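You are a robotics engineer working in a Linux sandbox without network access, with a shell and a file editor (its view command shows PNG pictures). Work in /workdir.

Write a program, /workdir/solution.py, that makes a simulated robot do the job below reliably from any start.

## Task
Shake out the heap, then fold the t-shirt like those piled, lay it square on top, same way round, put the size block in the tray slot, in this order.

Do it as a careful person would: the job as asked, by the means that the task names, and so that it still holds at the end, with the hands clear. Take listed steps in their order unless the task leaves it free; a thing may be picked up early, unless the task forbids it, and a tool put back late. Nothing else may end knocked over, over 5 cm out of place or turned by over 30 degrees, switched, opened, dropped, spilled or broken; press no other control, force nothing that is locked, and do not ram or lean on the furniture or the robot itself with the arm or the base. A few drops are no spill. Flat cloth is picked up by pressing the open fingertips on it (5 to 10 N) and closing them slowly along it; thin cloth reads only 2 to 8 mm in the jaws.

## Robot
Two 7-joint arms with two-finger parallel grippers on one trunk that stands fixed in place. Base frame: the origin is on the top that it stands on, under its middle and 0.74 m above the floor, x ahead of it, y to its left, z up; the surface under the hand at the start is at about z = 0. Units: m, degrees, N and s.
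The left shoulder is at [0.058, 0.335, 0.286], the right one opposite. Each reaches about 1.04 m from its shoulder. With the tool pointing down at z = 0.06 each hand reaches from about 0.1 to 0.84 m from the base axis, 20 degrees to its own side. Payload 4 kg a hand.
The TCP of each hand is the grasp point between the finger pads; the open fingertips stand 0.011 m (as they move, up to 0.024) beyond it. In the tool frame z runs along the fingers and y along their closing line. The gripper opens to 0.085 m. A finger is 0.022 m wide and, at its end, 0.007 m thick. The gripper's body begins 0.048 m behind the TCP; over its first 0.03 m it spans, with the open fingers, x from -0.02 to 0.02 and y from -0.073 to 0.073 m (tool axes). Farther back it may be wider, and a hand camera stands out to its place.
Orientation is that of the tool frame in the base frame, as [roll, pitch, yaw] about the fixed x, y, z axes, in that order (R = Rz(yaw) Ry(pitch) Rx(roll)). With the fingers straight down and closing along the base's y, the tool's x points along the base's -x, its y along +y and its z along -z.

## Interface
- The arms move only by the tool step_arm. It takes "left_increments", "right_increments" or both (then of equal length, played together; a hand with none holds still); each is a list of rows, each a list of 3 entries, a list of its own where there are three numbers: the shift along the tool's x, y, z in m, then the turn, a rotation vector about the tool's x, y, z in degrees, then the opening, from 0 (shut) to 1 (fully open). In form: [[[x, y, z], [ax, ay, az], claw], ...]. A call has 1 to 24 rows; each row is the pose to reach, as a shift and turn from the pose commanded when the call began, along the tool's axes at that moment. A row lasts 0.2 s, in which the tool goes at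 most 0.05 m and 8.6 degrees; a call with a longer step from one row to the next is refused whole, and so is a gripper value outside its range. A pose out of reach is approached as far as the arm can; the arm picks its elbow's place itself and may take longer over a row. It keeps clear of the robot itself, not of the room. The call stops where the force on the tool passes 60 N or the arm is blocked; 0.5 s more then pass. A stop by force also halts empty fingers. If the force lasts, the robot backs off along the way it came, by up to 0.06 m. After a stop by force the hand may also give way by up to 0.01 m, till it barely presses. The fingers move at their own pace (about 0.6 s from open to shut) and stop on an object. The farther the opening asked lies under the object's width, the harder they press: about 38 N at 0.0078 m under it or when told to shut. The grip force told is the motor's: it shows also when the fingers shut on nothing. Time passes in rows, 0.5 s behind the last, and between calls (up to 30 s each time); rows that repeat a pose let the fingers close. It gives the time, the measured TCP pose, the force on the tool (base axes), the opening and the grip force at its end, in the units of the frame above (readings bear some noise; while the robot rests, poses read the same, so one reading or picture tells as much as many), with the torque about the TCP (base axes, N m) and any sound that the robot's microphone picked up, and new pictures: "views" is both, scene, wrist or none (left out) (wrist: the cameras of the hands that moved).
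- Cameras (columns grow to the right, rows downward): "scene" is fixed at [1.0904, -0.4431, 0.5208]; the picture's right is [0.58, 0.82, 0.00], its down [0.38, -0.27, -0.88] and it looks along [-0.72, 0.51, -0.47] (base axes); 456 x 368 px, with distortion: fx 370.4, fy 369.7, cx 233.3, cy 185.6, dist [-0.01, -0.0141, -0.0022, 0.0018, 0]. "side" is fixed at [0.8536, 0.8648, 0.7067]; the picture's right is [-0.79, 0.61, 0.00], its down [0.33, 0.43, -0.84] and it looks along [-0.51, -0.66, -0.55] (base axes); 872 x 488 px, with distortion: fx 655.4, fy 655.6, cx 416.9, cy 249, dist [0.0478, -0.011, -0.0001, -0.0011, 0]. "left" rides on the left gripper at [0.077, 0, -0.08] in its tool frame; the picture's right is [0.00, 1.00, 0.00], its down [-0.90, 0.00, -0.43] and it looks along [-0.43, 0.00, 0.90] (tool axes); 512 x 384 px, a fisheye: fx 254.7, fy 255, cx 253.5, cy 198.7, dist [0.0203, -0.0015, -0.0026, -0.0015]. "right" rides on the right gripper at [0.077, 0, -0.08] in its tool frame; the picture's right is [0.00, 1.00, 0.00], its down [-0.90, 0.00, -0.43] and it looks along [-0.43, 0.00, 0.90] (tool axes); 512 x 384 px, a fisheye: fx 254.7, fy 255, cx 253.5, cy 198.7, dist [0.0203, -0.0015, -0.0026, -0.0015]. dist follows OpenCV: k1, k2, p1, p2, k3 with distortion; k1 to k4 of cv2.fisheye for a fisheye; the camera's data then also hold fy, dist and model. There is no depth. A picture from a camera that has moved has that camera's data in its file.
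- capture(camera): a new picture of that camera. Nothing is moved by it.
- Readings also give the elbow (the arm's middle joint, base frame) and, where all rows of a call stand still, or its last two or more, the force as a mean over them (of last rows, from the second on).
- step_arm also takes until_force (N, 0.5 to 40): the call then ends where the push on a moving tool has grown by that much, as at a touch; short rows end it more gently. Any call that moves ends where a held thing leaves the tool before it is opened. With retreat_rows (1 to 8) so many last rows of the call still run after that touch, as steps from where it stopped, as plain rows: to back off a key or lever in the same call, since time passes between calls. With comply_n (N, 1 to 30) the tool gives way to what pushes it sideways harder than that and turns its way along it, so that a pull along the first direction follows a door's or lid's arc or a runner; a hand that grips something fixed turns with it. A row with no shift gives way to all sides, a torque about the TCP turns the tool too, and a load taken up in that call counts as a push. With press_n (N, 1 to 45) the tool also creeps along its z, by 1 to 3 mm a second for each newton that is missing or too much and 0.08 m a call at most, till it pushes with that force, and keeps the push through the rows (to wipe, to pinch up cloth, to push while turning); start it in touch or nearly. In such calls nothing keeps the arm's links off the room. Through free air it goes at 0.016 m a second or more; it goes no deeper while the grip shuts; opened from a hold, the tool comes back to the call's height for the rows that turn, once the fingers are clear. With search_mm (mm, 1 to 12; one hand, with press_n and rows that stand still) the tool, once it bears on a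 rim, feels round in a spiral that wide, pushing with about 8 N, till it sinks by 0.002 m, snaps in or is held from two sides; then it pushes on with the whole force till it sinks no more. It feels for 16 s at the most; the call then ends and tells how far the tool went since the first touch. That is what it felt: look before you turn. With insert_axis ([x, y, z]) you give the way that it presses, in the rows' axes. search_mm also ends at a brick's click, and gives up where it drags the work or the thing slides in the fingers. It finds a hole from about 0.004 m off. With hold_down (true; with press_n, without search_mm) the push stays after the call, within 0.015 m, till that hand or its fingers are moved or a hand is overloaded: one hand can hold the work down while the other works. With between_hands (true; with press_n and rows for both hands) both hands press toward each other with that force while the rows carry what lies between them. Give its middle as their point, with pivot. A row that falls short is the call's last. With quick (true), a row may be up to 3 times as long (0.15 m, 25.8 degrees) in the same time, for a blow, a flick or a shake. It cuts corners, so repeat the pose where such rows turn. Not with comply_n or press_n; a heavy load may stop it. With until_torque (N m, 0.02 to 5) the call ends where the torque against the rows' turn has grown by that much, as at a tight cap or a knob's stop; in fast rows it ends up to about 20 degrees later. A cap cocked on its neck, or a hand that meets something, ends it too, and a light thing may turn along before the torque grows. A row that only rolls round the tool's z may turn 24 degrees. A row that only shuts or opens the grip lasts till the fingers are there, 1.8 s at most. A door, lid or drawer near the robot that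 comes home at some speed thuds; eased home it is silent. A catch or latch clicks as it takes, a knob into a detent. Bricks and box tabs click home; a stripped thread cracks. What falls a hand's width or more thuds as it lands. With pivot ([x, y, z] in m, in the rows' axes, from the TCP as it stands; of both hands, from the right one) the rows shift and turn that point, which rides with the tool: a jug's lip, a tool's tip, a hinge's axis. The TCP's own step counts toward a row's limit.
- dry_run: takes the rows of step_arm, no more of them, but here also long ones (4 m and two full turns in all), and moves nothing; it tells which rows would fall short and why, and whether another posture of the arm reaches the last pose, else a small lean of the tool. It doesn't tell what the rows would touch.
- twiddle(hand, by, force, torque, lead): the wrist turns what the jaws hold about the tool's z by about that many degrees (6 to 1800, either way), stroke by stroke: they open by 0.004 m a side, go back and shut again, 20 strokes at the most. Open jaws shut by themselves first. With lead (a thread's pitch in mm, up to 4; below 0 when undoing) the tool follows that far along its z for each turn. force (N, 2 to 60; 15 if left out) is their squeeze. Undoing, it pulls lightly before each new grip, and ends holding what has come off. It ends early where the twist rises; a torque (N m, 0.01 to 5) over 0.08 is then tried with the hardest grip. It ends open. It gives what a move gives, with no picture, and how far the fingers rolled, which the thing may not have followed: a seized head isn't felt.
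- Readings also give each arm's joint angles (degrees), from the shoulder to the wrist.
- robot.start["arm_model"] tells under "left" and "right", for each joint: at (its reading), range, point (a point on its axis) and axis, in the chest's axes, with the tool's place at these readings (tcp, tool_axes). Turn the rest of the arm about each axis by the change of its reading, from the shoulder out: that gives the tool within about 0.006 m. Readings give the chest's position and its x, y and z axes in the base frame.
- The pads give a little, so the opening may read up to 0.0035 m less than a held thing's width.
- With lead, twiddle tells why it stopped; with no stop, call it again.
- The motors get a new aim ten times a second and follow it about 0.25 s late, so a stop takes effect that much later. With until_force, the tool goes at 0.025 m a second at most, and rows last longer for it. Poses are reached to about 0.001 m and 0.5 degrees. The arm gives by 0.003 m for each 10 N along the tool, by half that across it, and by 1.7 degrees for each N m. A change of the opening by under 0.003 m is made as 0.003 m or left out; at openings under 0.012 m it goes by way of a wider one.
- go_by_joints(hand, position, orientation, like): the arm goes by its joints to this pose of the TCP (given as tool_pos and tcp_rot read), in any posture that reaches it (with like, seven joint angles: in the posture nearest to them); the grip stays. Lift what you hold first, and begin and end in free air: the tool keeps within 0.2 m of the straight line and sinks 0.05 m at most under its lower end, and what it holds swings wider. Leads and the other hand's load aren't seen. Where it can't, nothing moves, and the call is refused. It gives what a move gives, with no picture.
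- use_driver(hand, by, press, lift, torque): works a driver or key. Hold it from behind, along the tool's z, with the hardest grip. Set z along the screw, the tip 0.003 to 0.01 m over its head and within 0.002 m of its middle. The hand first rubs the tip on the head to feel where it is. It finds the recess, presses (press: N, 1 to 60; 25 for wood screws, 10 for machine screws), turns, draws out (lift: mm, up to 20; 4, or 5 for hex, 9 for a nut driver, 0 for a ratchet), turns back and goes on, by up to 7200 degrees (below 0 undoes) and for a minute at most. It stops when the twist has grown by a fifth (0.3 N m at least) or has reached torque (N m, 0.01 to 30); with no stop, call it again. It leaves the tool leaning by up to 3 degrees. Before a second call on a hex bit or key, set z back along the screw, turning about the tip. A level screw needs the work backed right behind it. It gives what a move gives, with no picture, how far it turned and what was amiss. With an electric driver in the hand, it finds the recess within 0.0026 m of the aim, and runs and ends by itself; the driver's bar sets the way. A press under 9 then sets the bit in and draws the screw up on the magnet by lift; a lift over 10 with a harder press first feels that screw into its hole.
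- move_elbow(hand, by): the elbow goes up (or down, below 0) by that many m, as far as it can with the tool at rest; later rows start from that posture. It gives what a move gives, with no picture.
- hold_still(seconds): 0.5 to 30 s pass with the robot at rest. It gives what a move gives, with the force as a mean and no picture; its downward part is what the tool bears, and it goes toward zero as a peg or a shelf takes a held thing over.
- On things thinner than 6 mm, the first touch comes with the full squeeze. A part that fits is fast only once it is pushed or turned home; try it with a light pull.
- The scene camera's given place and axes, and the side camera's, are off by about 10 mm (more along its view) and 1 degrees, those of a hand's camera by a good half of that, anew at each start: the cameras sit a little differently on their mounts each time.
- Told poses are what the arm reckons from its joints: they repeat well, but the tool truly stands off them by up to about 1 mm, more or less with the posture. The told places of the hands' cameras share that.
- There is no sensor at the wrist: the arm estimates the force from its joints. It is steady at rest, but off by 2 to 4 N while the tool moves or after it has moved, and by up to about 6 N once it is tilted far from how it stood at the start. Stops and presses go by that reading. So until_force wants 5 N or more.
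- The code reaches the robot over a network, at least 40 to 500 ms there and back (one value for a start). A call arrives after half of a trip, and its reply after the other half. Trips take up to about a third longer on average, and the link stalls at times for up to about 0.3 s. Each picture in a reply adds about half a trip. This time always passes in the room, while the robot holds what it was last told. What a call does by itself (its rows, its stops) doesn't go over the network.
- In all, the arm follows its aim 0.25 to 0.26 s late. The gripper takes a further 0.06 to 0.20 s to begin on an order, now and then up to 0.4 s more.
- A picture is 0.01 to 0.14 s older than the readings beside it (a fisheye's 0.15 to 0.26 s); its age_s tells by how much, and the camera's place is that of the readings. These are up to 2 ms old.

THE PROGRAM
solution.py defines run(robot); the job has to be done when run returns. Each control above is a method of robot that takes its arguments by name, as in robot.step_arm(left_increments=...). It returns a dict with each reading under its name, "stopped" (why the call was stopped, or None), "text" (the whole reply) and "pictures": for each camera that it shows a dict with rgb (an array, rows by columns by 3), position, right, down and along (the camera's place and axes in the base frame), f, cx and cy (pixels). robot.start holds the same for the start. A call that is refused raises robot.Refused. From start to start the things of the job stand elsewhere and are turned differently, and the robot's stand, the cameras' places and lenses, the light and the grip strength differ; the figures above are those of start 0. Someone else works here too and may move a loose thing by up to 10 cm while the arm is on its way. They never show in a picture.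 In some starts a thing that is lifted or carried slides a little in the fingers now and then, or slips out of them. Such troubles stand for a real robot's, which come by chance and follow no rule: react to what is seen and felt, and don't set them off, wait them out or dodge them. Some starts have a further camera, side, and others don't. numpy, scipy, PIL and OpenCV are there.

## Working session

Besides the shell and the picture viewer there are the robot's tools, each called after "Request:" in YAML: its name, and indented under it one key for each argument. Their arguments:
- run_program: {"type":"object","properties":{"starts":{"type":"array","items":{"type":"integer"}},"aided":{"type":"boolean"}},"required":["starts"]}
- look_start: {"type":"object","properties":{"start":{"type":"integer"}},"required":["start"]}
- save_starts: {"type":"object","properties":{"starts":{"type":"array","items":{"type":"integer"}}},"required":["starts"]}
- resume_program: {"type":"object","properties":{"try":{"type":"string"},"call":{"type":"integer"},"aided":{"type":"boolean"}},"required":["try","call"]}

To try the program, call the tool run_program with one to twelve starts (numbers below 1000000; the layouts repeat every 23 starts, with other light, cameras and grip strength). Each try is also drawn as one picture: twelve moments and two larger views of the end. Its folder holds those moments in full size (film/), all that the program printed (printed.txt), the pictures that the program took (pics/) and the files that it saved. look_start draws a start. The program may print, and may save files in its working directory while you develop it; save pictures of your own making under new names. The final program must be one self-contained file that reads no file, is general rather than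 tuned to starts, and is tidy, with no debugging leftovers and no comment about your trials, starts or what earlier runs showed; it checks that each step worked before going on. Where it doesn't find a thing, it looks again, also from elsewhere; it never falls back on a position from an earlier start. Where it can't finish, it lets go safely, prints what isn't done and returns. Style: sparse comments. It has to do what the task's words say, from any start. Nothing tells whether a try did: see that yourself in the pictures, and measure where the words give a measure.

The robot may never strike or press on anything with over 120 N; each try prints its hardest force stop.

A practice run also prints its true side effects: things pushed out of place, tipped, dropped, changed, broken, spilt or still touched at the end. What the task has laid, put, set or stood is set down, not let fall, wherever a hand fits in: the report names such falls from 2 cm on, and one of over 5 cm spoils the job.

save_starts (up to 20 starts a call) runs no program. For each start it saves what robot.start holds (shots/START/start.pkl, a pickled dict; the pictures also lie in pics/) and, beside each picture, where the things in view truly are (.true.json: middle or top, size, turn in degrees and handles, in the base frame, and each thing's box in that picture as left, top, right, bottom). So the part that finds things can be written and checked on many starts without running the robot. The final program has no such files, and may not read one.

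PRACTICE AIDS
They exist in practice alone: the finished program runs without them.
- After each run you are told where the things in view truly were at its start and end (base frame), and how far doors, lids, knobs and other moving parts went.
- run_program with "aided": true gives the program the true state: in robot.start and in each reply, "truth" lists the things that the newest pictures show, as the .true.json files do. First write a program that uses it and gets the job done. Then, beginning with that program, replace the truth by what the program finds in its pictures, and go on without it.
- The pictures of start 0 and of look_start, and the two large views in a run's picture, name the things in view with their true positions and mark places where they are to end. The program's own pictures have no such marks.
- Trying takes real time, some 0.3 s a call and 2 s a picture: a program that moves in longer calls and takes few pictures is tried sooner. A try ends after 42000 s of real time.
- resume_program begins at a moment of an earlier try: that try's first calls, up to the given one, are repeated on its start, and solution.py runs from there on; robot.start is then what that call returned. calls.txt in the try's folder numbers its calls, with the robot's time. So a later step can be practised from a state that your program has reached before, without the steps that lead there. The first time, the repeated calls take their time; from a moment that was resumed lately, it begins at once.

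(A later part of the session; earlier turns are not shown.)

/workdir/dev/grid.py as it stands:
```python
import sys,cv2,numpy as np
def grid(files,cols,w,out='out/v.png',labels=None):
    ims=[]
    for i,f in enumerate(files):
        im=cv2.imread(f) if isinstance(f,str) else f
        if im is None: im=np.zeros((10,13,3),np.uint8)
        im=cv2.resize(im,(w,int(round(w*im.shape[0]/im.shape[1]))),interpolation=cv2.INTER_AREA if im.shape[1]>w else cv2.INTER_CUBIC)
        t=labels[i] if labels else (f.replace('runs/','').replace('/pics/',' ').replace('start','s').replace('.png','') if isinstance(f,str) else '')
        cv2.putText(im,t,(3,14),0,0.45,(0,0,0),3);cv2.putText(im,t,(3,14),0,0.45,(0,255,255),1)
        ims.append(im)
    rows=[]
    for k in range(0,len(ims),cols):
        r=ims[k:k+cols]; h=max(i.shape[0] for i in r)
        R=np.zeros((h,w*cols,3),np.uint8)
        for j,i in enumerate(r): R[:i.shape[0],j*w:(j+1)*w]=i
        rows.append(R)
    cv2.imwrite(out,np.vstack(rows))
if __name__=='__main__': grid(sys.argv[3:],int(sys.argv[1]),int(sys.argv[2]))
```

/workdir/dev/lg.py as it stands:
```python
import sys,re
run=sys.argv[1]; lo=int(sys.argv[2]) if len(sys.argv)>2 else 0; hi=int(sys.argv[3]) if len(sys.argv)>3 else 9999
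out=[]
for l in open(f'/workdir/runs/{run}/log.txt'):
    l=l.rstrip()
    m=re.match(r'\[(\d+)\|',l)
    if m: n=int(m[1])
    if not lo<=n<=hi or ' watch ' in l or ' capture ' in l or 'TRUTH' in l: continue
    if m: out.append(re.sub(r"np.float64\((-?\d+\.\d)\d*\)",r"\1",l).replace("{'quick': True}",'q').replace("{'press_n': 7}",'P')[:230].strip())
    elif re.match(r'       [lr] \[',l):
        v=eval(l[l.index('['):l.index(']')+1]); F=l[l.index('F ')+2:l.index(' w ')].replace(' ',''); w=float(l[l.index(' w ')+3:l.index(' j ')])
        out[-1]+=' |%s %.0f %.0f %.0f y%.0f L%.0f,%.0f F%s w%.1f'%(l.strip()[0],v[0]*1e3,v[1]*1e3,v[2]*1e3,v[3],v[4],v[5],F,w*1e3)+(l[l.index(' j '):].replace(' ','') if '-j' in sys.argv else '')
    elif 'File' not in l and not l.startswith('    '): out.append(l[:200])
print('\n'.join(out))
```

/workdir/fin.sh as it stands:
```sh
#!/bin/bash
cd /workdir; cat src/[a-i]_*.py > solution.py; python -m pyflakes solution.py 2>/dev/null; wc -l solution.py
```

Request:
run_program:
  starts: [0,3,5,9,13,15,16,19,22,36,37,39]
  aided: true

```text
start 0: the program ran to its end; ended at 65 s after 35 calls; force stops 0; side effects: none; picture: runs/016_start0/film.png
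truly, at the start (base frame, m): orange club t-shirt middle [0.277, 0.545, 0.034], its own corners (two of the hem, then the upper outer ends) [[0.254, 0.48, 0.002], [0.273, 0.532, 0.001], [0.375, 0.54, 0.001], [0.18, 0.517, 0.005]], the middle of its top edge [0.313, 0.63, 0.002], 21% lying open; size block middle [0.3, -0.134, 0.011], turned -12.0 degrees; tray slot top [0.703, -0.209, 0.004], turned 89.0 degrees; folded orange club t-shirt middle [0.54, -0.203, 0.035], turned 90.0 degrees; folded orange club t-shirt middle [0.546, -0.208, 0.014], turned 87.0 degrees; shirt tray middle [0.569, -0.206, 0.007], turned 89.0 degrees
truly, at the end (base frame, m): orange club t-shirt middle [0.277, 0.545, 0.034], its own corners (two of the hem, then the upper outer ends) [[0.254, 0.48, 0.002], [0.273, 0.532, 0.001], [0.375, 0.54, 0.001], [0.18, 0.517, 0.005]], the middle of its top edge [0.313, 0.63, 0.002], 21% lying open; size block middle [0.705, -0.207, 0.015], turned 89.0 degrees; tray slot top [0.703, -0.209, 0.004], turned 89.0 degrees; green cloth middle [0.277, -0.35, 0.021], its own corners [[0.242, -0.266, 0.023], [0.369, -0.306, 0.003], [0.309, -0.326, 0.043], [0.184, -0.337, 0.001]], 30% lying open; folded orange club t-shirt middle [0.54, -0.203, 0.035], turned 90.0 degrees
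done 0.0 65.3

start 3: the program ran to its end; ended at 115 s after 64 calls; force stops 0; side effects: none; picture: runs/016_start3/film.png
truly, at the start (base frame, m): orange club t-shirt middle [0.214, 0.616, 0.034], its own corners (two of the hem, then the upper outer ends) [[0.216, 0.546, 0.002], [0.216, 0.602, 0.001], [0.308, 0.645, 0.001], [0.134, 0.555, 0.005]], the middle of its top edge [0.218, 0.707, 0.002], 21% lying open; size block middle [0.323, -0.105, 0.011], turned -91.0 degrees; tray slot top [0.697, -0.193, 0.004], turned 93.0 degrees; folded orange club t-shirt middle [0.534, -0.198, 0.035], turned 94.0 degrees; folded orange club t-shirt middle [0.541, -0.203, 0.014], turned 91.0 degrees; shirt tray middle [0.564, -0.199, 0.007], turned 93.0 degrees
truly, at the end (base frame, m): orange club t-shirt middle [0.214, 0.616, 0.034], its own corners (two of the hem, then the upper outer ends) [[0.216, 0.546, 0.002], [0.216, 0.602, 0.001], [0.308, 0.645, 0.001], [0.134, 0.555, 0.005]], the middle of its top edge [0.218, 0.707, 0.002], 21% lying open; size block middle [0.698, -0.193, 0.015], turned -87.0 degrees; tray slot top [0.697, -0.193, 0.004], turned 93.0 degrees; green cloth middle [0.277, -0.35, 0.021], its own corners [[0.242, -0.266, 0.023], [0.369, -0.306, 0.003], [0.309, -0.326, 0.043], [0.184, -0.337, 0.001]], 30% lying open; folded orange club t-shirt middle [0.534, -0.198, 0.035], turned 94.0 degrees
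dropped {'centre': [0.428, -0.017, 0.011], 'tilt': 0}
done 0.0 114.4

start 5: the program ran to its end; ended at 97 s after 55 calls; force stops 0; side effects: none; picture: runs/016_start5/film.png
truly, at the start (base frame, m): orange club t-shirt middle [0.203, 0.603, 0.034], its own corners (two of the hem, then the upper outer ends) [[0.19, 0.535, 0.002], [0.201, 0.59, 0.001], [0.301, 0.613, 0.001], [0.111, 0.56, 0.005]], the middle of its top edge [0.226, 0.692, 0.002], 21% lying open; size block middle [0.332, -0.14, 0.011], turned -91.0 degrees; tray slot top [0.687, -0.132, 0.004], turned 94.0 degrees; folded orange club t-shirt middle [0.524, -0.14, 0.035], turned 95.0 degrees; folded orange club t-shirt middle [0.53, -0.145, 0.014], turned 92.0 degrees; shirt tray middle [0.554, -0.141, 0.007], turned 94.0 degrees
truly, at the end (base frame, m): orange club t-shirt middle [0.203, 0.603, 0.034], its own corners (two of the hem, then the upper outer ends) [[0.19, 0.535, 0.002], [0.201, 0.59, 0.001], [0.301, 0.613, 0.001], [0.111, 0.56, 0.005]], the middle of its top edge [0.226, 0.692, 0.002], 21% lying open; size block middle [0.684, -0.135, 0.015], turned -86.0 degrees; tray slot top [0.687, -0.132, 0.004], turned 94.0 degrees; green cloth middle [0.277, -0.35, 0.021], its own corners [[0.242, -0.266, 0.023], [0.369, -0.306, 0.003], [0.309, -0.326, 0.043], [0.184, -0.337, 0.001]], 30% lying open
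dropped {'centre': [0.679, 0.006, 0.02], 'tilt': 12}
done 0.009196058251101893 97.2

start 9: the program ran to its end; ended at 75 s after 51 calls; force stops 0; side effects: none; picture: runs/016_start9/film.png
truly, at the start (base frame, m): orange club t-shirt middle [0.56, 0.573, 0.034], its own corners (two of the hem, then the upper outer ends) [[0.519, 0.517, 0.002], [0.553, 0.561, 0.001], [0.653, 0.539, 0.001], [0.459, 0.574, 0.005]], the middle of its top edge [0.619, 0.643, 0.002], 21% lying open; size block middle [0.087, -0.055, 0.011], turned 45.0 degrees; tray slot top [0.371, -0.261, 0.004], turned 50.0 degrees; folded orange club t-shirt middle [0.247, -0.154, 0.035], turned 52.0 degrees; folded orange club t-shirt middle [0.249, -0.163, 0.014], turned 49.0 degrees; shirt tray middle [0.268, -0.176, 0.007], turned 50.0 degrees
truly, at the end (base frame, m): orange club t-shirt middle [0.56, 0.573, 0.034], its own corners (two of the hem, then the upper outer ends) [[0.519, 0.517, 0.002], [0.553, 0.561, 0.001], [0.653, 0.539, 0.001], [0.459, 0.574, 0.005]], the middle of its top edge [0.619, 0.643, 0.002], 21% lying open; size block middle [0.371, -0.262, 0.015], turned 51.0 degrees; tray slot top [0.371, -0.261, 0.004], turned 50.0 degrees
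dropped {'centre': [0.428, -0.196, 0.024], 'tilt': 2}
done 0.015792376173724504 74.8

start 13: the program ran to its end; ended at 118 s after 58 calls; force stops 0; side effects: none; picture: runs/016_start13/film.png
truly, at the start (base frame, m): orange club t-shirt middle [0.315, 0.38, 0.034], its own corners (two of the hem, then the upper outer ends) [[0.338, 0.315, 0.002], [0.32, 0.368, 0.001], [0.394, 0.438, 0.001], [0.258, 0.296, 0.005]], the middle of its top edge [0.289, 0.468, 0.002], 21% lying open; size block middle [0.299, -0.366, 0.011], turned 147.0 degrees; tray slot top [0.674, -0.344, 0.004], turned 90.0 degrees; folded orange club t-shirt middle [0.511, -0.342, 0.035], turned 92.0 degrees; folded orange club t-shirt middle [0.517, -0.348, 0.014], turned 89.0 degrees; shirt tray middle [0.541, -0.345, 0.007], turned 90.0 degrees
truly, at the end (base frame, m): orange club t-shirt middle [0.315, 0.38, 0.034], its own corners (two of the hem, then the upper outer ends) [[0.338, 0.315, 0.002], [0.32, 0.368, 0.001], [0.394, 0.438, 0.001], [0.258, 0.296, 0.005]], the middle of its top edge [0.289, 0.468, 0.002], 21% lying open; size block middle [0.676, -0.345, 0.015], turned -89.0 degrees; tray slot top [0.674, -0.344, 0.004], turned 90.0 degrees; folded orange club t-shirt middle [0.511, -0.342, 0.035], turned 92.0 degrees; green cloth middle [0.277, -0.55, 0.021], its own corners [[0.242, -0.466, 0.023], [0.369, -0.506, 0.003], [0.309, -0.526, 0.043], [0.184, -0.537, 0.001]], 30% lying open; folded orange club t-shirt middle [0.517, -0.348, 0.014], turned 89.0 degrees; shirt tray middle [0.541, -0.345, 0.007], turned 90.0 degrees
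dropped {'centre': [0.674, -0.166, 0.011], 'tilt': 0}
done 0.0 117.5

start 15: the program ran to its end; ended at 87 s after 51 calls; force stops 0; side effects: none; picture: runs/016_start15/film.png
truly, at the start (base frame, m): orange club t-shirt middle [0.629, 0.521, 0.034], its own corners (two of the hem, then the upper outer ends) [[0.584, 0.469, 0.002], [0.621, 0.511, 0.001], [0.718, 0.48, 0.001], [0.528, 0.53, 0.005]], the middle of its top edge [0.693, 0.586, 0.002], 21% lying open; size block middle [0.093, -0.069, 0.011], turned -110.0 degrees; tray slot top [0.362, -0.316, 0.004], turned 46.0 degrees; folded orange club t-shirt middle [0.247, -0.199, 0.035], turned 47.0 degrees; folded orange club t-shirt middle [0.248, -0.208, 0.014], turned 44.0 degrees; shirt tray middle [0.267, -0.222, 0.007], turned 46.0 degrees
truly, at the end (base frame, m): orange club t-shirt middle [0.629, 0.521, 0.034], its own corners (two of the hem, then the upper outer ends) [[0.584, 0.469, 0.002], [0.621, 0.511, 0.001], [0.718, 0.48, 0.001], [0.528, 0.53, 0.005]], the middle of its top edge [0.693, 0.586, 0.002], 21% lying open; size block middle [0.363, -0.316, 0.015], turned -134.0 degrees; tray slot top [0.362, -0.316, 0.004], turned 46.0 degrees; folded orange club t-shirt middle [0.247, -0.199, 0.035], turned 47.0 degrees; shirt tray middle [0.267, -0.222, 0.007], turned 46.0 degrees; folded orange club t-shirt middle [0.248, -0.208, 0.014], turned 44.0 degrees
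dropped {'centre': [0.424, -0.256, 0.024], 'tilt': 2}
done 0.017141747213903637 86.4

start 16: the program ran to its end; ended at 74 s after 49 calls; force stops 0; side effects: none; picture: runs/016_start16/film.png
truly, at the start (base frame, m): orange club t-shirt middle [0.629, 0.513, 0.034], its own corners (two of the hem, then the upper outer ends) [[0.574, 0.471, 0.002], [0.619, 0.504, 0.001], [0.708, 0.455, 0.001], [0.532, 0.542, 0.005]], the middle of its top edge [0.705, 0.563, 0.002], 21% lying open; size block middle [0.133, -0.021, 0.011], turned 59.0 degrees; tray slot top [0.359, -0.312, 0.004], turned 42.0 degrees; folded orange club t-shirt middle [0.251, -0.189, 0.035], turned 43.0 degrees; folded orange club t-shirt middle [0.251, -0.197, 0.014], turned 41.0 degrees; shirt tray middle [0.269, -0.213, 0.007], turned 42.0 degrees
truly, at the end (base frame, m): orange club t-shirt middle [0.629, 0.513, 0.034], its own corners (two of the hem, then the upper outer ends) [[0.574, 0.471, 0.002], [0.619, 0.504, 0.001], [0.708, 0.455, 0.001], [0.532, 0.542, 0.005]], the middle of its top edge [0.705, 0.563, 0.002], 21% lying open; size block middle [0.358, -0.312, 0.015], turned 42.0 degrees; tray slot top [0.359, -0.312, 0.004], turned 42.0 degrees; folded orange club t-shirt middle [0.251, -0.189, 0.035], turned 43.0 degrees; shirt tray middle [0.269, -0.213, 0.007], turned 42.0 degrees; folded orange club t-shirt middle [0.251, -0.197, 0.014], turned 41.0 degrees
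done 0.0 74.4

start 19: the program ran to its end; ended at 84 s after 51 calls; force stops 0; side effects: none; picture: runs/016_start19/film.png
truly, at the start (base frame, m): orange club t-shirt middle [0.601, 0.476, 0.034], its own corners (two of the hem, then the upper outer ends) [[0.562, 0.419, 0.002], [0.594, 0.465, 0.001], [0.694, 0.446, 0.001], [0.5, 0.474, 0.005]], the middle of its top edge [0.658, 0.548, 0.002], 21% lying open; size block middle [0.116, -0.049, 0.011], turned -173.0 degrees; tray slot top [0.378, -0.313, 0.004], turned 49.0 degrees; folded orange club t-shirt middle [0.257, -0.203, 0.035], turned 50.0 degrees; folded orange club t-shirt middle [0.258, -0.211, 0.014], turned 47.0 degrees; shirt tray middle [0.277, -0.225, 0.007], turned 49.0 degrees
truly, at the end (base frame, m): orange club t-shirt middle [0.601, 0.476, 0.034], its own corners (two of the hem, then the upper outer ends) [[0.562, 0.419, 0.002], [0.594, 0.465, 0.001], [0.694, 0.446, 0.001], [0.5, 0.474, 0.005]], the middle of its top edge [0.658, 0.548, 0.002], 21% lying open; size block middle [0.379, -0.312, 0.015], turned -131.0 degrees; tray slot top [0.378, -0.313, 0.004], turned 49.0 degrees; folded orange club t-shirt middle [0.257, -0.203, 0.035], turned 50.0 degrees; shirt tray middle [0.277, -0.225, 0.007], turned 49.0 degrees; folded orange club t-shirt middle [0.258, -0.211, 0.014], turned 47.0 degrees
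dropped {'centre': [0.499, -0.175, 0.011], 'tilt': 0}
done 0.0 84.0

start 22: the program ran to its end; ended at 77 s after 35 calls; force stops 0; side effects: none; picture: runs/016_start22/film.png
truly, at the start (base frame, m): orange club t-shirt middle [0.24, 0.625, 0.034], its own corners (two of the hem, then the upper outer ends) [[0.263, 0.56, 0.002], [0.245, 0.613, 0.001], [0.319, 0.683, 0.001], [0.182, 0.542, 0.005]], the middle of its top edge [0.215, 0.713, 0.002], 21% lying open; size block middle [0.254, -0.059, 0.011], turned -41.0 degrees; tray slot top [0.635, -0.102, 0.004], turned 93.0 degrees; folded orange club t-shirt middle [0.472, -0.106, 0.035], turned 94.0 degrees; folded orange club t-shirt middle [0.478, -0.111, 0.014], turned 91.0 degrees; shirt tray middle [0.502, -0.108, 0.007], turned 93.0 degrees
truly, at the end (base frame, m): orange club t-shirt middle [0.24, 0.625, 0.034], its own corners (two of the hem, then the upper outer ends) [[0.263, 0.56, 0.002], [0.245, 0.613, 0.001], [0.319, 0.683, 0.001], [0.182, 0.542, 0.005]], the middle of its top edge [0.215, 0.713, 0.002], 21% lying open; size block middle [0.635, -0.101, 0.015], turned -87.0 degrees; tray slot top [0.635, -0.102, 0.004], turned 93.0 degrees; green cloth middle [0.227, -0.3, 0.021], its own corners [[0.192, -0.216, 0.023], [0.319, -0.256, 0.003], [0.259, -0.276, 0.043], [0.134, -0.287, 0.001]], 30% lying open
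done 0.0 77.1

start 36: the program ran to its end; ended at 61 s after 35 calls; force stops 0; side effects: none; picture: runs/016_start36/film.png
truly, at the start (base frame, m): orange club t-shirt middle [0.315, 0.38, 0.034], its own corners (two of the hem, then the upper outer ends) [[0.338, 0.315, 0.002], [0.32, 0.368, 0.001], [0.394, 0.438, 0.001], [0.258, 0.296, 0.005]], the middle of its top edge [0.289, 0.468, 0.002], 21% lying open; size block middle [0.299, -0.366, 0.011], turned 147.0 degrees; tray slot top [0.674, -0.344, 0.004], turned 90.0 degrees; folded orange club t-shirt middle [0.511, -0.342, 0.035], turned 92.0 degrees; folded orange club t-shirt middle [0.517, -0.348, 0.014], turned 89.0 degrees; shirt tray middle [0.541, -0.345, 0.007], turned 90.0 degrees
truly, at the end (base frame, m): orange club t-shirt middle [0.315, 0.38, 0.034], its own corners (two of the hem, then the upper outer ends) [[0.338, 0.315, 0.002], [0.32, 0.368, 0.001], [0.394, 0.438, 0.001], [0.258, 0.296, 0.005]], the middle of its top edge [0.289, 0.468, 0.002], 21% lying open; size block middle [0.675, -0.346, 0.015], turned 90.0 degrees; tray slot top [0.674, -0.344, 0.004], turned 90.0 degrees; folded orange club t-shirt middle [0.511, -0.342, 0.035], turned 92.0 degrees; green cloth middle [0.277, -0.55, 0.021], its own corners [[0.242, -0.466, 0.023], [0.369, -0.506, 0.003], [0.309, -0.526, 0.043], [0.184, -0.537, 0.001]], 30% lying open; folded orange club t-shirt middle [0.517, -0.348, 0.014], turned 89.0 degrees; shirt tray middle [0.541, -0.345, 0.007], turned 90.0 degrees
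done 0.0 61.2

start 37: the program ran to its end; ended at 109 s after 57 calls; force stops 0; side effects: none; picture: runs/016_start37/film.png
truly, at the start (base frame, m): orange club t-shirt middle [0.277, 0.517, 0.034], its own corners (two of the hem, then the upper outer ends) [[0.269, 0.448, 0.002], [0.277, 0.504, 0.001], [0.374, 0.533, 0.001], [0.189, 0.468, 0.005]], the middle of its top edge [0.294, 0.607, 0.002], 21% lying open; size block middle [0.326, -0.237, 0.011], turned -105.0 degrees; tray slot top [0.677, -0.287, 0.004], turned 89.0 degrees; folded orange club t-shirt middle [0.514, -0.281, 0.035], turned 90.0 degrees; folded orange club t-shirt middle [0.52, -0.287, 0.014], turned 88.0 degrees; shirt tray middle [0.543, -0.285, 0.007], turned 89.0 degrees
truly, at the end (base frame, m): orange club t-shirt middle [0.277, 0.517, 0.034], its own corners (two of the hem, then the upper outer ends) [[0.269, 0.448, 0.002], [0.277, 0.504, 0.001], [0.374, 0.533, 0.001], [0.189, 0.468, 0.005]], the middle of its top edge [0.294, 0.607, 0.002], 21% lying open; size block middle [0.677, -0.288, 0.015], turned -91.0 degrees; tray slot top [0.677, -0.287, 0.004], turned 89.0 degrees; green cloth middle [0.277, -0.45, 0.021], its own corners [[0.242, -0.366, 0.023], [0.369, -0.406, 0.003], [0.309, -0.426, 0.043], [0.184, -0.437, 0.001]], 30% lying open; folded orange club t-shirt middle [0.514, -0.281, 0.035], turned 90.0 degrees; folded orange club t-shirt middle [0.52, -0.287, 0.014], turned 88.0 degrees; shirt tray middle [0.543, -0.285, 0.007], turned 89.0 degrees
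dropped {'centre': [0.673, -0.111, 0.011], 'tilt': 0}
done 0.0 108.6

start 39: the program ran to its end; ended at 93 s after 65 calls; force stops 0; side effects: none; picture: runs/016_start39/film.png
truly, at the start (base frame, m): orange club t-shirt middle [0.629, 0.513, 0.034], its own corners (two of the hem, then the upper outer ends) [[0.574, 0.471, 0.002], [0.619, 0.504, 0.001], [0.708, 0.455, 0.001], [0.532, 0.542, 0.005]], the middle of its top edge [0.705, 0.563, 0.002], 21% lying open; size block middle [0.133, -0.021, 0.011], turned 59.0 degrees; tray slot top [0.359, -0.312, 0.004], turned 42.0 degrees; folded orange club t-shirt middle [0.251, -0.189, 0.035], turned 43.0 degrees; folded orange club t-shirt middle [0.251, -0.197, 0.014], turned 41.0 degrees; shirt tray middle [0.269, -0.213, 0.007], turned 42.0 degrees
truly, at the end (base frame, m): orange club t-shirt middle [0.629, 0.513, 0.034], its own corners (two of the hem, then the upper outer ends) [[0.574, 0.471, 0.002], [0.619, 0.504, 0.001], [0.708, 0.455, 0.001], [0.532, 0.542, 0.005]], the middle of its top edge [0.705, 0.563, 0.002], 21% lying open; size block middle [0.356, -0.311, 0.015], turned 42.0 degrees; tray slot top [0.359, -0.312, 0.004], turned 42.0 degrees; folded orange club t-shirt middle [0.251, -0.189, 0.035], turned 43.0 degrees; shirt tray middle [0.269, -0.213, 0.007], turned 42.0 degrees; folded orange club t-shirt middle [0.251, -0.197, 0.014], turned 41.0 degrees
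dropped {'centre': [0.426, -0.253, 0.024], 'tilt': 2}
done 0.0 92.7
```

```bash
cd /workdir; python dev/lg.py 016_start16 19 60 | grep -v "<look " | cut -c1-200; ./fin.sh && python dev/dry.py 17 9 12; grep -n "#" solution.py | grep -v "^.*# -----" ; awk 'length>140' solution.py | wc -l
```

```text
[21|41.2|144]  dropping<pick_up (4) q |r 134 -23 71 y-121 L-0,-0 F[1.0,-0.6,0.8] w53.2
[23|42.3|150]  dropping<pick_up (1) |r 133 -22 40 y-120 L0,0 F[-0.2,0.8,0.4] w53.2
[24|44.1|157]  dropping<pick_up (1) {'until_force': 10} |r 134 -23 11 y-120 L0,0 F[1.5,0.7,1.5] w53.2
[25|45.5|162]  dropping<pick_up (2) |r 134 -24 11 y-120 L0,0 F[0.5,-0.4,0.0] w33.9
[26|47.0|167]  dropping<set_down (13)  stopped in row 6 (right hand): the held thing left the tool; the commanded pose is now the measured one |r 258 74 48 y-121 L-0,-0 F[0.2,1.0,-0.1] w17.1
[27|48.0|171]  dropping<let_go (2) |r 258 74 51 y-121 L-0,-0 F[1.1,0.3,-0.2] w44.1
[28|49.3|176]  dropping<let_go (3) |r 258 74 160 y-121 L-0,-0 F[-0.9,0.5,-0.4] w44.1
[35|56.9|207]  dropping<pick_up (5) q |r 200 42 70 y-136 L0,0 F[0.3,1.5,0.7] w52.8
[37|58.0|212]  dropping<pick_up (1) |r 197 40 41 y-135 L0,-0 F[0.8,0.7,0.9] w52.8
[38|59.8|218]  dropping<pick_up (1) {'until_force': 10} |r 198 39 10 y-135 L0,0 F[-0.5,0.3,0.5] w52.8
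[39|61.0|223]  dropping<pick_up (2) |r 198 39 10 y-135 L0,0 F[-0.6,0.2,0.9] w33.9
[40|63.8|238]  dropping<set_down (11) |r 495 -190 48 y-138 L-0,0 F[-1.8,0.3,0.9] w33.9
[41|66.0|248]  dropping<set_down (8) |r 358 -312 48 y-138 L0,0 F[0.0,0.2,-0.2] w33.9
[43|66.9|254]  dropping<set_down (1) |r 357 -314 35 y-138 L0,0 F[0.2,0.9,0.0] w33.9
[44|68.6|263]  dropping<set_down (2) {'until_force': 6} stopped in row 2 (right hand): the force on the tool changed by as much as was asked; the commanded pose now lies on the row's line, as far alon
[45|69.6|267]  dropping<let_go (2) |r 358 -314 18 y-138 L0,1 F[-0.8,-0.1,0.3] w44.1
[46|71.1|271]  dropping<let_go (4) |r 358 -314 160 y-138 L0,1 F[-0.4,-0.1,0.7] w44.1
[49|74.4|284]  dropping<clear_hands (4) q |l 360 680 360 y-150 L0,-0 F[-0.3,-2.3,-1.1] w85.1 |r 360 -421 359 y-190 L-0,0 F[-0.5,-0.1,0.7] w85.1
1168 solution.py
Starting over: the shirt does not lie neatly on the pile.
17 robot s 226 cpu 5 0(0) 0(0) 1(0) [0.39 0.18 18] 4(0,0) [0.44 0.14 -60] 1(0,0) 2(4,5) 1(0) 0(0) 0(0) 1(0) [0.39 0.18 18] 4(0,0) [0.44 0.14 -60] 1(0,0) 2(4,5)
Starting over: the shirt does not lie neatly on the pile.
9 robot s 228 cpu 5 0(0) 0(0) 0(0) [0.47 0.15 18] 4(0,0) [0.51 0.15 -60] 1(0,0) 3(6,4) 0(0) 0(0) 0(0) 0(0) [0.47 0.15 18] 4(0,0) [0.51 0.15 -60] 1(0,0) 3(6,4)
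Starting over: the shirt does not lie neatly on the pile.
12 robot s 224 cpu 5 0(0) 0(0) 0(0) [0.44 0.05 18] 2(0,0) [0.46 0.00 -60] 1(0,0) 4(4,5) 0(0) 0(0) 0(0) 0(0) [0.44 0.05 18] 2(0,0) [0.46 0.00 -60] 1(0,0) 4(4,5)
15:TIP = 0.024  # shut fingertips beyond the TCP
16:PATIENCE = 750  # seconds after which no new attempt at the shirt is begun
23:# Half the shirt's outline, from the back of the neck: (towards the collar, to the side).
385:# A hand's pose is (x, y, z of the shut fingertips, yaw, lean x, lean y, opening); the lean is
386:# the angle from straight down, in the direction that the fingers point. Pairs are (left, right).
388:# The hand as balls (x, y, z in the tool's axes from the fingertips, radius): fingers, knuckles,
389:# palm, camera, the bar above the camera, wrist.
395:# The robot's fixed parts as (frame, half size, height).
722:        self.lane = max(corners[:, 1].max() + 0.27, 0.0)  # the y along which the table is free
813:    HOLD = np.array([-0.043, 0.13])  # where a shoulder is pinched, from the neck
905:    WIDTH, FOLDED = 0.177, 0.212  # between the side creases; from the neck to the halving crease
906:    IN_PADS = 0.017  # so much of a pinched crease is between the fingers
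907:    INSET, ROLL = 0.027, 22  # how far inside its edges the strip is pinched; the hands' roll that keeps it taut
1000:    GRIP_Z = 0.0105  # the fingertips stay above the slot's rim
1001:    LOW, HIGH = 0.038, 0.11  # heights of the block's underside that clear the tray and the pile
4
```

```bash
cd /workdir && cp solution.py dev/solution_017.py && rm -rf dev/src_017 && cp -r src dev/src_017 && md5sum solution.py
```

```text
8b9cb4451f702ab14c57d6af404a73b2  solution.py
```

Request:
run_program:
  starts: [69,71,74,76,78,81,82,84,85,86,88,91]

```text
start 69: the program ran to its end; ended at 218 s after 93 calls; force stops 0; side effects: none; picture: runs/017_start69/film.png
truly, at the start (base frame, m): orange club t-shirt middle [0.277, 0.545, 0.034], its own corners (two of the hem, then the upper outer ends) [[0.254, 0.48, 0.002], [0.273, 0.532, 0.001], [0.375, 0.54, 0.001], [0.18, 0.517, 0.005]], the middle of its top edge [0.313, 0.63, 0.002], 21% lying open; size block middle [0.3, -0.134, 0.011], turned -12.0 degrees; tray slot top [0.703, -0.209, 0.004], turned 89.0 degrees; folded orange club t-shirt middle [0.54, -0.203, 0.035], turned 90.0 degrees; folded orange club t-shirt middle [0.546, -0.208, 0.014], turned 87.0 degrees
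truly, at the end (base frame, m): orange club t-shirt middle [0.557, -0.206, 0.062], its own corners (two of the hem, then the upper outer ends) [[0.486, -0.226, 0.058], [0.498, -0.19, 0.054], [0.517, -0.208, 0.059], [0.506, -0.151, 0.073]], the middle of its top edge [0.442, -0.202, 0.047], 26% lying open; size block middle [0.705, -0.209, 0.015], turned 89.0 degrees; tray slot top [0.704, -0.209, 0.004], turned 89.0 degrees; green cloth middle [0.277, -0.35, 0.021], its own corners [[0.242, -0.266, 0.023], [0.369, -0.306, 0.003], [0.309, -0.326, 0.043], [0.184, -0.337, 0.001]], 30% lying open; folded orange club t-shirt middle [0.541, -0.203, 0.035], turned 90.0 degrees

start 71: the program ran to its end; ended at 239 s after 93 calls; force stops 0; side effects: none; picture: runs/017_start71/film.png
truly, at the start (base frame, m): orange club t-shirt middle [0.262, 0.543, 0.034], its own corners (two of the hem, then the upper outer ends) [[0.27, 0.474, 0.002], [0.264, 0.53, 0.001], [0.352, 0.582, 0.001], [0.188, 0.475, 0.005]], the middle of its top edge [0.257, 0.635, 0.002], 20% lying open; size block middle [0.325, -0.16, 0.011], turned 84.0 degrees; tray slot top [0.685, -0.224, 0.004], turned 83.0 degrees; folded orange club t-shirt middle [0.523, -0.201, 0.035], turned 84.0 degrees; folded orange club t-shirt middle [0.529, -0.207, 0.014], turned 82.0 degrees; shirt tray middle [0.553, -0.208, 0.007], turned 83.0 degrees
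truly, at the end (base frame, m): orange club t-shirt middle [0.541, -0.205, 0.062], its own corners (two of the hem, then the upper outer ends) [[0.463, -0.22, 0.054], [0.457, -0.178, 0.051], [0.502, -0.202, 0.064], [0.494, -0.148, 0.074]], the middle of its top edge [0.432, -0.188, 0.049], 26% lying open; size block middle [0.687, -0.223, 0.015], turned 83.0 degrees; tray slot top [0.685, -0.224, 0.004], turned 83.0 degrees; green cloth middle [0.277, -0.35, 0.021], its own corners [[0.242, -0.266, 0.023], [0.369, -0.306, 0.003], [0.309, -0.326, 0.043], [0.184, -0.337, 0.001]], 30% lying open; folded orange club t-shirt middle [0.524, -0.201, 0.035], turned 84.0 degrees

start 74: the program ran to its end; ended at 226 s after 93 calls; force stops 0; side effects: none; picture: runs/017_start74/film.png
truly, at the start (base frame, m): orange club t-shirt middle [0.203, 0.603, 0.034], its own corners (two of the hem, then the upper outer ends) [[0.19, 0.535, 0.002], [0.201, 0.59, 0.001], [0.301, 0.613, 0.001], [0.111, 0.56, 0.005]], the middle of its top edge [0.226, 0.692, 0.002], 21% lying open; size block middle [0.332, -0.14, 0.011], turned -91.0 degrees; tray slot top [0.687, -0.132, 0.004], turned 94.0 degrees; folded orange club t-shirt middle [0.524, -0.14, 0.035], turned 95.0 degrees; folded orange club t-shirt middle [0.53, -0.145, 0.014], turned 92.0 degrees; shirt tray middle [0.554, -0.141, 0.007], turned 94.0 degrees
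truly, at the end (base frame, m): orange club t-shirt middle [0.538, -0.141, 0.06], its own corners (two of the hem, then the upper outer ends) [[0.464, -0.186, 0.05], [0.445, -0.132, 0.053], [0.492, -0.174, 0.059], [0.501, -0.083, 0.067]], the middle of its top edge [0.425, -0.15, 0.047], 27% lying open; size block middle [0.688, -0.133, 0.015], turned -87.0 degrees; tray slot top [0.687, -0.132, 0.004], turned 94.0 degrees; green cloth middle [0.277, -0.35, 0.021], its own corners [[0.242, -0.266, 0.023], [0.369, -0.306, 0.003], [0.309, -0.326, 0.043], [0.184, -0.337, 0.001]], 30% lying open

start 76: the program ran to its end; ended at 509 s after 202 calls; force stops 0; side effects: none; picture: runs/017_start76/film.png
truly, at the start (base frame, m): orange club t-shirt middle [0.241, 0.311, 0.034], its own corners (two of the hem, then the upper outer ends) [[0.245, 0.242, 0.002], [0.243, 0.298, 0.001], [0.334, 0.344, 0.001], [0.163, 0.248, 0.005]], the middle of its top edge [0.242, 0.403, 0.002], 21% lying open; size block middle [0.247, -0.489, 0.011], turned 22.0 degrees; tray slot top [0.615, -0.452, 0.004], turned 92.0 degrees; folded orange club t-shirt middle [0.452, -0.456, 0.035], turned 94.0 degrees; folded orange club t-shirt middle [0.458, -0.461, 0.014], turned 91.0 degrees; shirt tray middle [0.482, -0.458, 0.007], turned 92.0 degrees
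truly, at the end (base frame, m): orange club t-shirt middle [0.457, -0.454, 0.062], its own corners (two of the hem, then the upper outer ends) [[0.39, -0.481, 0.058], [0.381, -0.452, 0.052], [0.415, -0.473, 0.055], [0.406, -0.398, 0.074]], the middle of its top edge [0.342, -0.456, 0.047], 27% lying open; size block middle [0.614, -0.452, 0.015], turned -88.0 degrees; tray slot top [0.615, -0.452, 0.004], turned 92.0 degrees; folded orange club t-shirt middle [0.45, -0.456, 0.035], turned 94.0 degrees; folded orange club t-shirt middle [0.456, -0.462, 0.014], turned 91.0 degrees; shirt tray middle [0.481, -0.458, 0.007], turned 92.0 degrees; green cloth middle [0.227, -0.65, 0.021], its own corners [[0.192, -0.566, 0.023], [0.319, -0.606, 0.003], [0.259, -0.626, 0.043], [0.134, -0.637, 0.001]], 30% lying open
Starting over: the shirt does not lie neatly on the pile.
Starting over: the pinch caught no cloth.

start 78: the program ran to its end; ended at 765 s after 499 calls; force stops 0; side effects: none; picture: runs/017_start78/film.png
truly, at the start (base frame, m): orange club t-shirt middle [0.56, 0.573, 0.034], its own corners (two of the hem, then the upper outer ends) [[0.519, 0.517, 0.002], [0.553, 0.561, 0.001], [0.653, 0.539, 0.001], [0.459, 0.574, 0.005]], the middle of its top edge [0.619, 0.643, 0.002], 21% lying open; size block middle [0.087, -0.055, 0.011], turned 45.0 degrees; tray slot top [0.371, -0.261, 0.004], turned 50.0 degrees; folded orange club t-shirt middle [0.247, -0.154, 0.035], turned 52.0 degrees; folded orange club t-shirt middle [0.249, -0.163, 0.014], turned 49.0 degrees; shirt tray middle [0.268, -0.176, 0.007], turned 50.0 degrees
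truly, at the end (base frame, m): orange club t-shirt middle [0.56, 0.573, 0.034], its own corners (two of the hem, then the upper outer ends) [[0.519, 0.517, 0.002], [0.553, 0.561, 0.001], [0.653, 0.539, 0.001], [0.459, 0.574, 0.005]], the middle of its top edge [0.619, 0.643, 0.002], 21% lying open; size block middle [0.087, -0.055, 0.011], turned 45.0 degrees; tray slot top [0.371, -0.261, 0.004], turned 50.0 degrees
Starting over: the pinch caught no cloth.
Starting over: the pinch caught no cloth.
Starting over: the pinch caught no cloth.
Starting over: the pinch caught no cloth.
Starting over: the pinch caught no cloth.
Starting over: the pinch caught no cloth.
Starting over: the pinch caught no cloth.
Starting over: the pinch caught no cloth.
Starting over: the pinch caught no cloth.
Starting over: the pinch caught no cloth.
Starting over: the pinch caught no cloth.
Starting over: the pinch caught no cloth.
Starting over: the pinch caught no cloth.
Starting over: the pinch caught no cloth.
Starting over: the pinch caught no cloth.
Starting over: the pinch caught no cloth.
Starting over: the pinch caught no cloth.
Starting over: the pinch caught no cloth.
Starting over: the pinch caught no cloth.
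Starting over: the pinch caught no cloth.
Starting over: the pinch caught no cloth.
Starting over: the pinch caught no cloth.
Starting over: the pinch caught no cloth.
Starting over: the pinch caught no cloth.
Starting over: the pinch caught no cloth.
Starting over: the pinch caught no cloth.
Starting over: the pinch caught no cloth.
Starting over: the pinch caught no cloth.
Starting over: the pinch caught no cloth.
Not done: folding the shirt and laying it on the pile; putting the size block in the slot (the pinch caught no cloth).

start 81: the program ran to its end; ended at 220 s after 95 calls; force stops 0; side effects: none; picture: runs/017_start81/film.png
truly, at the start (base frame, m): orange club t-shirt middle [0.305, 0.288, 0.034], its own corners (two of the hem, then the upper outer ends) [[0.305, 0.218, 0.002], [0.306, 0.274, 0.001], [0.398, 0.316, 0.001], [0.223, 0.227, 0.005]], the middle of its top edge [0.309, 0.379, 0.002], 21% lying open; size block middle [0.317, -0.425, 0.011], turned 71.0 degrees; tray slot top [0.685, -0.483, 0.004], turned 92.0 degrees; folded orange club t-shirt middle [0.522, -0.485, 0.035], turned 93.0 degrees; folded orange club t-shirt middle [0.528, -0.49, 0.014], turned 90.0 degrees; shirt tray middle [0.552, -0.487, 0.007], turned 92.0 degrees
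truly, at the end (base frame, m): orange club t-shirt middle [0.538, -0.484, 0.06], its own corners (two of the hem, then the upper outer ends) [[0.462, -0.516, 0.054], [0.451, -0.485, 0.056], [0.496, -0.51, 0.06], [0.499, -0.438, 0.067]], the middle of its top edge [0.428, -0.479, 0.047], 26% lying open; size block middle [0.684, -0.48, 0.015], turned 92.0 degrees; tray slot top [0.685, -0.483, 0.004], turned 92.0 degrees; folded orange club t-shirt middle [0.522, -0.485, 0.035], turned 93.0 degrees; folded orange club t-shirt middle [0.528, -0.49, 0.014], turned 90.0 degrees; shirt tray middle [0.552, -0.487, 0.007], turned 92.0 degrees; green cloth middle [0.277, -0.65, 0.021], its own corners [[0.242, -0.566, 0.023], [0.369, -0.606, 0.003], [0.309, -0.626, 0.043], [0.184, -0.637, 0.001]], 30% lying open

start 82: the program ran to its end; ended at 237 s after 91 calls; force stops 0; side effects: none; picture: runs/017_start82/film.png
truly, at the start (base frame, m): orange club t-shirt middle [0.315, 0.38, 0.034], its own corners (two of the hem, then the upper outer ends) [[0.338, 0.315, 0.002], [0.32, 0.368, 0.001], [0.394, 0.438, 0.001], [0.258, 0.296, 0.005]], the middle of its top edge [0.289, 0.468, 0.002], 21% lying open; size block middle [0.299, -0.366, 0.011], turned 147.0 degrees; tray slot top [0.674, -0.344, 0.004], turned 90.0 degrees; folded orange club t-shirt middle [0.511, -0.342, 0.035], turned 92.0 degrees; folded orange club t-shirt middle [0.517, -0.348, 0.014], turned 89.0 degrees; shirt tray middle [0.541, -0.345, 0.007], turned 90.0 degrees
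truly, at the end (base frame, m): orange club t-shirt middle [0.523, -0.348, 0.061], its own corners (two of the hem, then the upper outer ends) [[0.443, -0.389, 0.06], [0.455, -0.333, 0.052], [0.472, -0.366, 0.058], [0.465, -0.308, 0.074]], the middle of its top edge [0.41, -0.357, 0.047], 27% lying open; size block middle [0.675, -0.348, 0.015], turned 90.0 degrees; tray slot top [0.674, -0.344, 0.004], turned 90.0 degrees; folded orange club t-shirt middle [0.511, -0.342, 0.035], turned 92.0 degrees; green cloth middle [0.277, -0.55, 0.021], its own corners [[0.242, -0.466, 0.023], [0.369, -0.506, 0.003], [0.309, -0.526, 0.043], [0.184, -0.537, 0.001]], 30% lying open; folded orange club t-shirt middle [0.517, -0.348, 0.014], turned 89.0 degrees; shirt tray middle [0.541, -0.345, 0.007], turned 90.0 degrees

start 84: the program ran to its end; ended at 217 s after 93 calls; force stops 0; side effects: none; picture: runs/017_start84/film.png
truly, at the start (base frame, m): orange club t-shirt middle [0.629, 0.521, 0.034], its own corners (two of the hem, then the upper outer ends) [[0.584, 0.469, 0.002], [0.621, 0.511, 0.001], [0.718, 0.48, 0.001], [0.528, 0.53, 0.005]], the middle of its top edge [0.693, 0.586, 0.002], 21% lying open; size block middle [0.093, -0.069, 0.011], turned -110.0 degrees; tray slot top [0.362, -0.316, 0.004], turned 46.0 degrees; folded orange club t-shirt middle [0.247, -0.199, 0.035], turned 47.0 degrees; folded orange club t-shirt middle [0.248, -0.208, 0.014], turned 44.0 degrees; shirt tray middle [0.267, -0.222, 0.007], turned 46.0 degrees
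truly, at the end (base frame, m): orange club t-shirt middle [0.257, -0.208, 0.059], its own corners (two of the hem, then the upper outer ends) [[0.171, -0.179, 0.058], [0.23, -0.123, 0.051], [0.226, -0.17, 0.05], [0.251, -0.134, 0.069]], the middle of its top edge [0.172, -0.13, 0.047], 28% lying open; size block middle [0.365, -0.315, 0.015], turned -134.0 degrees; tray slot top [0.362, -0.316, 0.004], turned 46.0 degrees; folded orange club t-shirt middle [0.247, -0.199, 0.035], turned 47.0 degrees; shirt tray middle [0.267, -0.222, 0.007], turned 46.0 degrees; folded orange club t-shirt middle [0.248, -0.208, 0.014], turned 44.0 degrees

start 85: the program ran to its end; ended at 237 s after 93 calls; force stops 0; side effects: none; picture: runs/017_start85/film.png
truly, at the start (base frame, m): orange club t-shirt middle [0.629, 0.512, 0.034], its own corners (two of the hem, then the upper outer ends) [[0.574, 0.47, 0.002], [0.619, 0.503, 0.001], [0.708, 0.454, 0.001], [0.532, 0.541, 0.005]], the middle of its top edge [0.705, 0.563, 0.002], 21% lying open; size block middle [0.133, -0.021, 0.011], turned 59.0 degrees; tray slot top [0.358, -0.312, 0.004], turned 42.0 degrees; folded orange club t-shirt middle [0.251, -0.189, 0.035], turned 43.0 degrees; folded orange club t-shirt middle [0.251, -0.197, 0.014], turned 41.0 degrees; shirt tray middle [0.269, -0.213, 0.007], turned 42.0 degrees
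truly, at the end (base frame, m): orange club t-shirt middle [0.256, -0.199, 0.059], its own corners (two of the hem, then the upper outer ends) [[0.149, -0.175, 0.056], [0.213, -0.115, 0.052], [0.234, -0.156, 0.055], [0.252, -0.143, 0.067]], the middle of its top edge [0.18, -0.112, 0.047], 28% lying open; size block middle [0.359, -0.313, 0.015], turned 42.0 degrees; tray slot top [0.358, -0.312, 0.004], turned 42.0 degrees; folded orange club t-shirt middle [0.251, -0.189, 0.035], turned 43.0 degrees; shirt tray middle [0.269, -0.213, 0.007], turned 42.0 degrees; folded orange club t-shirt middle [0.251, -0.197, 0.014], turned 41.0 degrees

start 86: the program ran to its end; ended at 219 s after 94 calls; force stops 0; side effects: none; picture: runs/017_start86/film.png
truly, at the start (base frame, m): orange club t-shirt middle [0.292, 0.557, 0.034], its own corners (two of the hem, then the upper outer ends) [[0.302, 0.489, 0.002], [0.295, 0.544, 0.001], [0.38, 0.599, 0.001], [0.22, 0.486, 0.005]], the middle of its top edge [0.283, 0.648, 0.002], 21% lying open; size block middle [0.3, -0.187, 0.011], turned -56.0 degrees; tray slot top [0.695, -0.196, 0.004], turned 87.0 degrees; folded orange club t-shirt middle [0.532, -0.183, 0.035], turned 88.0 degrees; folded orange club t-shirt middle [0.538, -0.189, 0.014], turned 85.0 degrees; shirt tray middle [0.562, -0.188, 0.007], turned 87.0 degrees
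truly, at the end (base frame, m): orange club t-shirt middle [0.549, -0.186, 0.063], its own corners (two of the hem, then the upper outer ends) [[0.48, -0.199, 0.059], [0.462, -0.164, 0.054], [0.513, -0.196, 0.065], [0.499, -0.132, 0.076]], the middle of its top edge [0.435, -0.178, 0.047], 25% lying open; size block middle [0.697, -0.196, 0.015], turned 87.0 degrees; tray slot top [0.695, -0.196, 0.004], turned 87.0 degrees; green cloth middle [0.277, -0.35, 0.021], its own corners [[0.242, -0.266, 0.023], [0.369, -0.306, 0.003], [0.309, -0.326, 0.043], [0.184, -0.337, 0.001]], 30% lying open

start 88: the program ran to its end; ended at 700 s after 279 calls; force stops 0; side effects: none; picture: runs/017_start88/film.png
truly, at the start (base frame, m): orange club t-shirt middle [0.601, 0.476, 0.034], its own corners (two of the hem, then the upper outer ends) [[0.562, 0.419, 0.002], [0.594, 0.465, 0.001], [0.694, 0.446, 0.001], [0.5, 0.474, 0.005]], the middle of its top edge [0.658, 0.548, 0.002], 21% lying open; size block middle [0.116, -0.049, 0.011], turned -173.0 degrees; tray slot top [0.378, -0.313, 0.004], turned 49.0 degrees; folded orange club t-shirt middle [0.257, -0.203, 0.035], turned 50.0 degrees; folded orange club t-shirt middle [0.258, -0.211, 0.014], turned 47.0 degrees; shirt tray middle [0.277, -0.225, 0.007], turned 49.0 degrees
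truly, at the end (base frame, m): orange club t-shirt middle [0.269, -0.21, 0.061], its own corners (two of the hem, then the upper outer ends) [[0.158, -0.185, 0.052], [0.23, -0.147, 0.054], [0.225, -0.197, 0.051], [0.273, -0.14, 0.072]], the middle of its top edge [0.185, -0.131, 0.048], 27% lying open; size block middle [0.378, -0.314, 0.015], turned -131.0 degrees; tray slot top [0.378, -0.313, 0.004], turned 49.0 degrees; folded orange club t-shirt middle [0.259, -0.204, 0.035], turned 50.0 degrees; shirt tray middle [0.278, -0.225, 0.007], turned 49.0 degrees; folded orange club t-shirt middle [0.259, -0.212, 0.014], turned 47.0 degrees
Starting over: the shirt does not lie neatly on the pile.
Starting over: the shirt could not be laid flat.

start 91: the program ran to its end; ended at 229 s after 93 calls; force stops 0; side effects: none; picture: runs/017_start91/film.png
truly, at the start (base frame, m): orange club t-shirt middle [0.24, 0.625, 0.034], its own corners (two of the hem, then the upper outer ends) [[0.263, 0.56, 0.002], [0.245, 0.613, 0.001], [0.319, 0.683, 0.001], [0.182, 0.542, 0.005]], the middle of its top edge [0.215, 0.713, 0.002], 21% lying open; size block middle [0.254, -0.059, 0.011], turned -41.0 degrees; tray slot top [0.635, -0.102, 0.004], turned 93.0 degrees; folded orange club t-shirt middle [0.472, -0.106, 0.035], turned 94.0 degrees; folded orange club t-shirt middle [0.478, -0.111, 0.014], turned 91.0 degrees; shirt tray middle [0.502, -0.108, 0.007], turned 93.0 degrees
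truly, at the end (base frame, m): orange club t-shirt middle [0.479, -0.105, 0.062], its own corners (two of the hem, then the upper outer ends) [[0.408, -0.153, 0.053], [0.4, -0.093, 0.055], [0.432, -0.153, 0.061], [0.433, -0.057, 0.075]], the middle of its top edge [0.364, -0.108, 0.047], 27% lying open; size block middle [0.636, -0.1, 0.015], turned -87.0 degrees; tray slot top [0.635, -0.102, 0.004], turned 93.0 degrees; green cloth middle [0.227, -0.3, 0.021], its own corners [[0.192, -0.216, 0.023], [0.319, -0.256, 0.003], [0.259, -0.276, 0.043], [0.134, -0.287, 0.001]], 30% lying open
```

```bash
cd /workdir; ls runs/017_start78/pics | head -24; head -c 2500 runs/017_start78/calls.txt; cat dev/util.py | head -60
```

```text
000_left.json
000_left.png
000_right.json
000_right.png
000_scene.json
000_scene.png
000_side.json
000_side.png
006_left.json
006_left.png
007_right.json
007_right.png
009_left.json
009_left.png
010_right.json
010_right.png
013_right.json
013_right.png
015_right.json
015_right.png
018_right.json
018_right.png
020_left.json
020_left.png
1 8.4 s go_by_joints
2 16.1 s go_by_joints
3 17.4 s step_arm
4 17.6 s capture
5 18.0 s capture
6 20.3 s step_arm
7 20.5 s capture
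8 20.9 s capture
9 23.6 s step_arm
10 23.9 s capture
11 26.4 s step_arm
12 26.7 s capture
13 30.7 s step_arm
14 31.0 s capture
15 34.8 s step_arm
16 35.0 s capture
17 38.7 s step_arm
18 38.9 s capture
19 41.2 s step_arm
20 41.4 s capture
21 43.2 s step_arm
22 43.4 s capture
23 46.2 s step_arm
24 46.4 s capture
25 48.7 s step_arm
26 49.0 s capture
27 51.3 s step_arm
28 51.5 s capture
29 53.5 s step_arm
30 53.7 s capture
31 55.9 s step_arm
32 57.0 s step_arm
33 60.3 s step_arm
34 62.8 s step_arm
35 64.6 s step_arm
36 64.9 s capture
37 67.2 s step_arm
38 67.4 s capture
39 70.3 s step_arm
40 70.5 s capture
41 73.7 s step_arm
42 73.9 s capture
43 76.2 s step_arm
44 76.5 s capture
45 79.0 s step_arm
46 79.3 s capture
47 82.3 s step_arm
48 83.2 s step_arm
49 86.6 s step_arm
50 88.9 s step_arm
51 90.9 s step_arm
52 91.1 s capture
53 93.6 s step_arm
54 93.8 s capture
55 95.9 s step_arm
56 96.1 s capture
57 99.2 s step_arm
58 99.4 s capture
59 101.2 s step_arm
60 101.4 s capture
61 103.9 s step_arm
62 104.2 s capture
63 106.4 s step_arm
64 107.4 s step_arm
65 110.1 s step_arm
66 112.2 s step_arm
67 114.2 s step_arm
68 114.5 s capture
69 116.8 s step_arm
70 117.1 s capture
71 119.1 s step_arm
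72 119.3 s capture
73 122.3 s step_arm
74 122.6 s capture
75 124.3 s step_arm
76 124.6 s capture
77 127.1 s step_arm
78 127.4 s capture
79 129.4 s step_arm
80 130.4 s step_arm
81 133.7 s step_arm
82 136.3 s step_arm
83 138.3 s step_arm
84 138.5 s capture
85 140.3 s step_arm
86 140.5 s capture
87 142.7 s step_arm
88 142.9 s capture
89 146.0 s step_arm
90 146.2 s capture
91 148.0 s step_arm
92 148.2 s capture
93 150.8 s step_arm
94 151.0 s capture
95 153.2 s step_arm
96 154.1 s step_arm
97 157.5 s step_arm
98 159.8 s step_arm
99 161.6 s step_arm
100 161.9 s capture
101 163.6 s step_arm
102 163.9 s capture
103 166.7 s step_arm
104 166.9 s capture
105 169.9 s step_arm
106 170.2 s capture
107 171.8 s step_arm
108 172.0 s capture
109 174.6 s step_arm
110 174.8 s capture
111 177.2 s step_arm
112 178.3 s step_arm
113 181.0 s step_arm
114 183.9 s step_arm
115 185.7 s step_arm
116 186.0 s capture
117 187.7 s step_arm
118 187.9 s capture
119 190.2 s step_arm
120 190.5 s capture
121 193.6 s step_arm
122 193.8 s capture
123 195.4 s step_arm
124 195.6 s capture
125 198.2 s step_arm
126 198.4 s capture
127 200.5 s step_arm
128 201.6 s step_arm
129 205.1 s step_arm
1import sys,json,pickle,glob,numpy as np,cv2
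sys.path[:0]=['/workdir','/workdir/dev']
from grid import grid
def load(f):
    p=json.load(open(f.replace('.png','.json')))
    p={k:(np.array(v) if isinstance(v,list) else v) for k,v in p.items()}
    p['rgb']=cv2.imread(f)[:,:,::-1].copy(); return p
def bgr(im): return np.clip(im,0,255).astype(np.uint8)[:,:,::-1].copy()
def outline(im,m,col=(255,0,0)):
    cs,_=cv2.findContours(m.astype(np.uint8),cv2.RETR_LIST,cv2.CHAIN_APPROX_NONE); cv2.drawContours(im,cs,-1,col,1); return im
```

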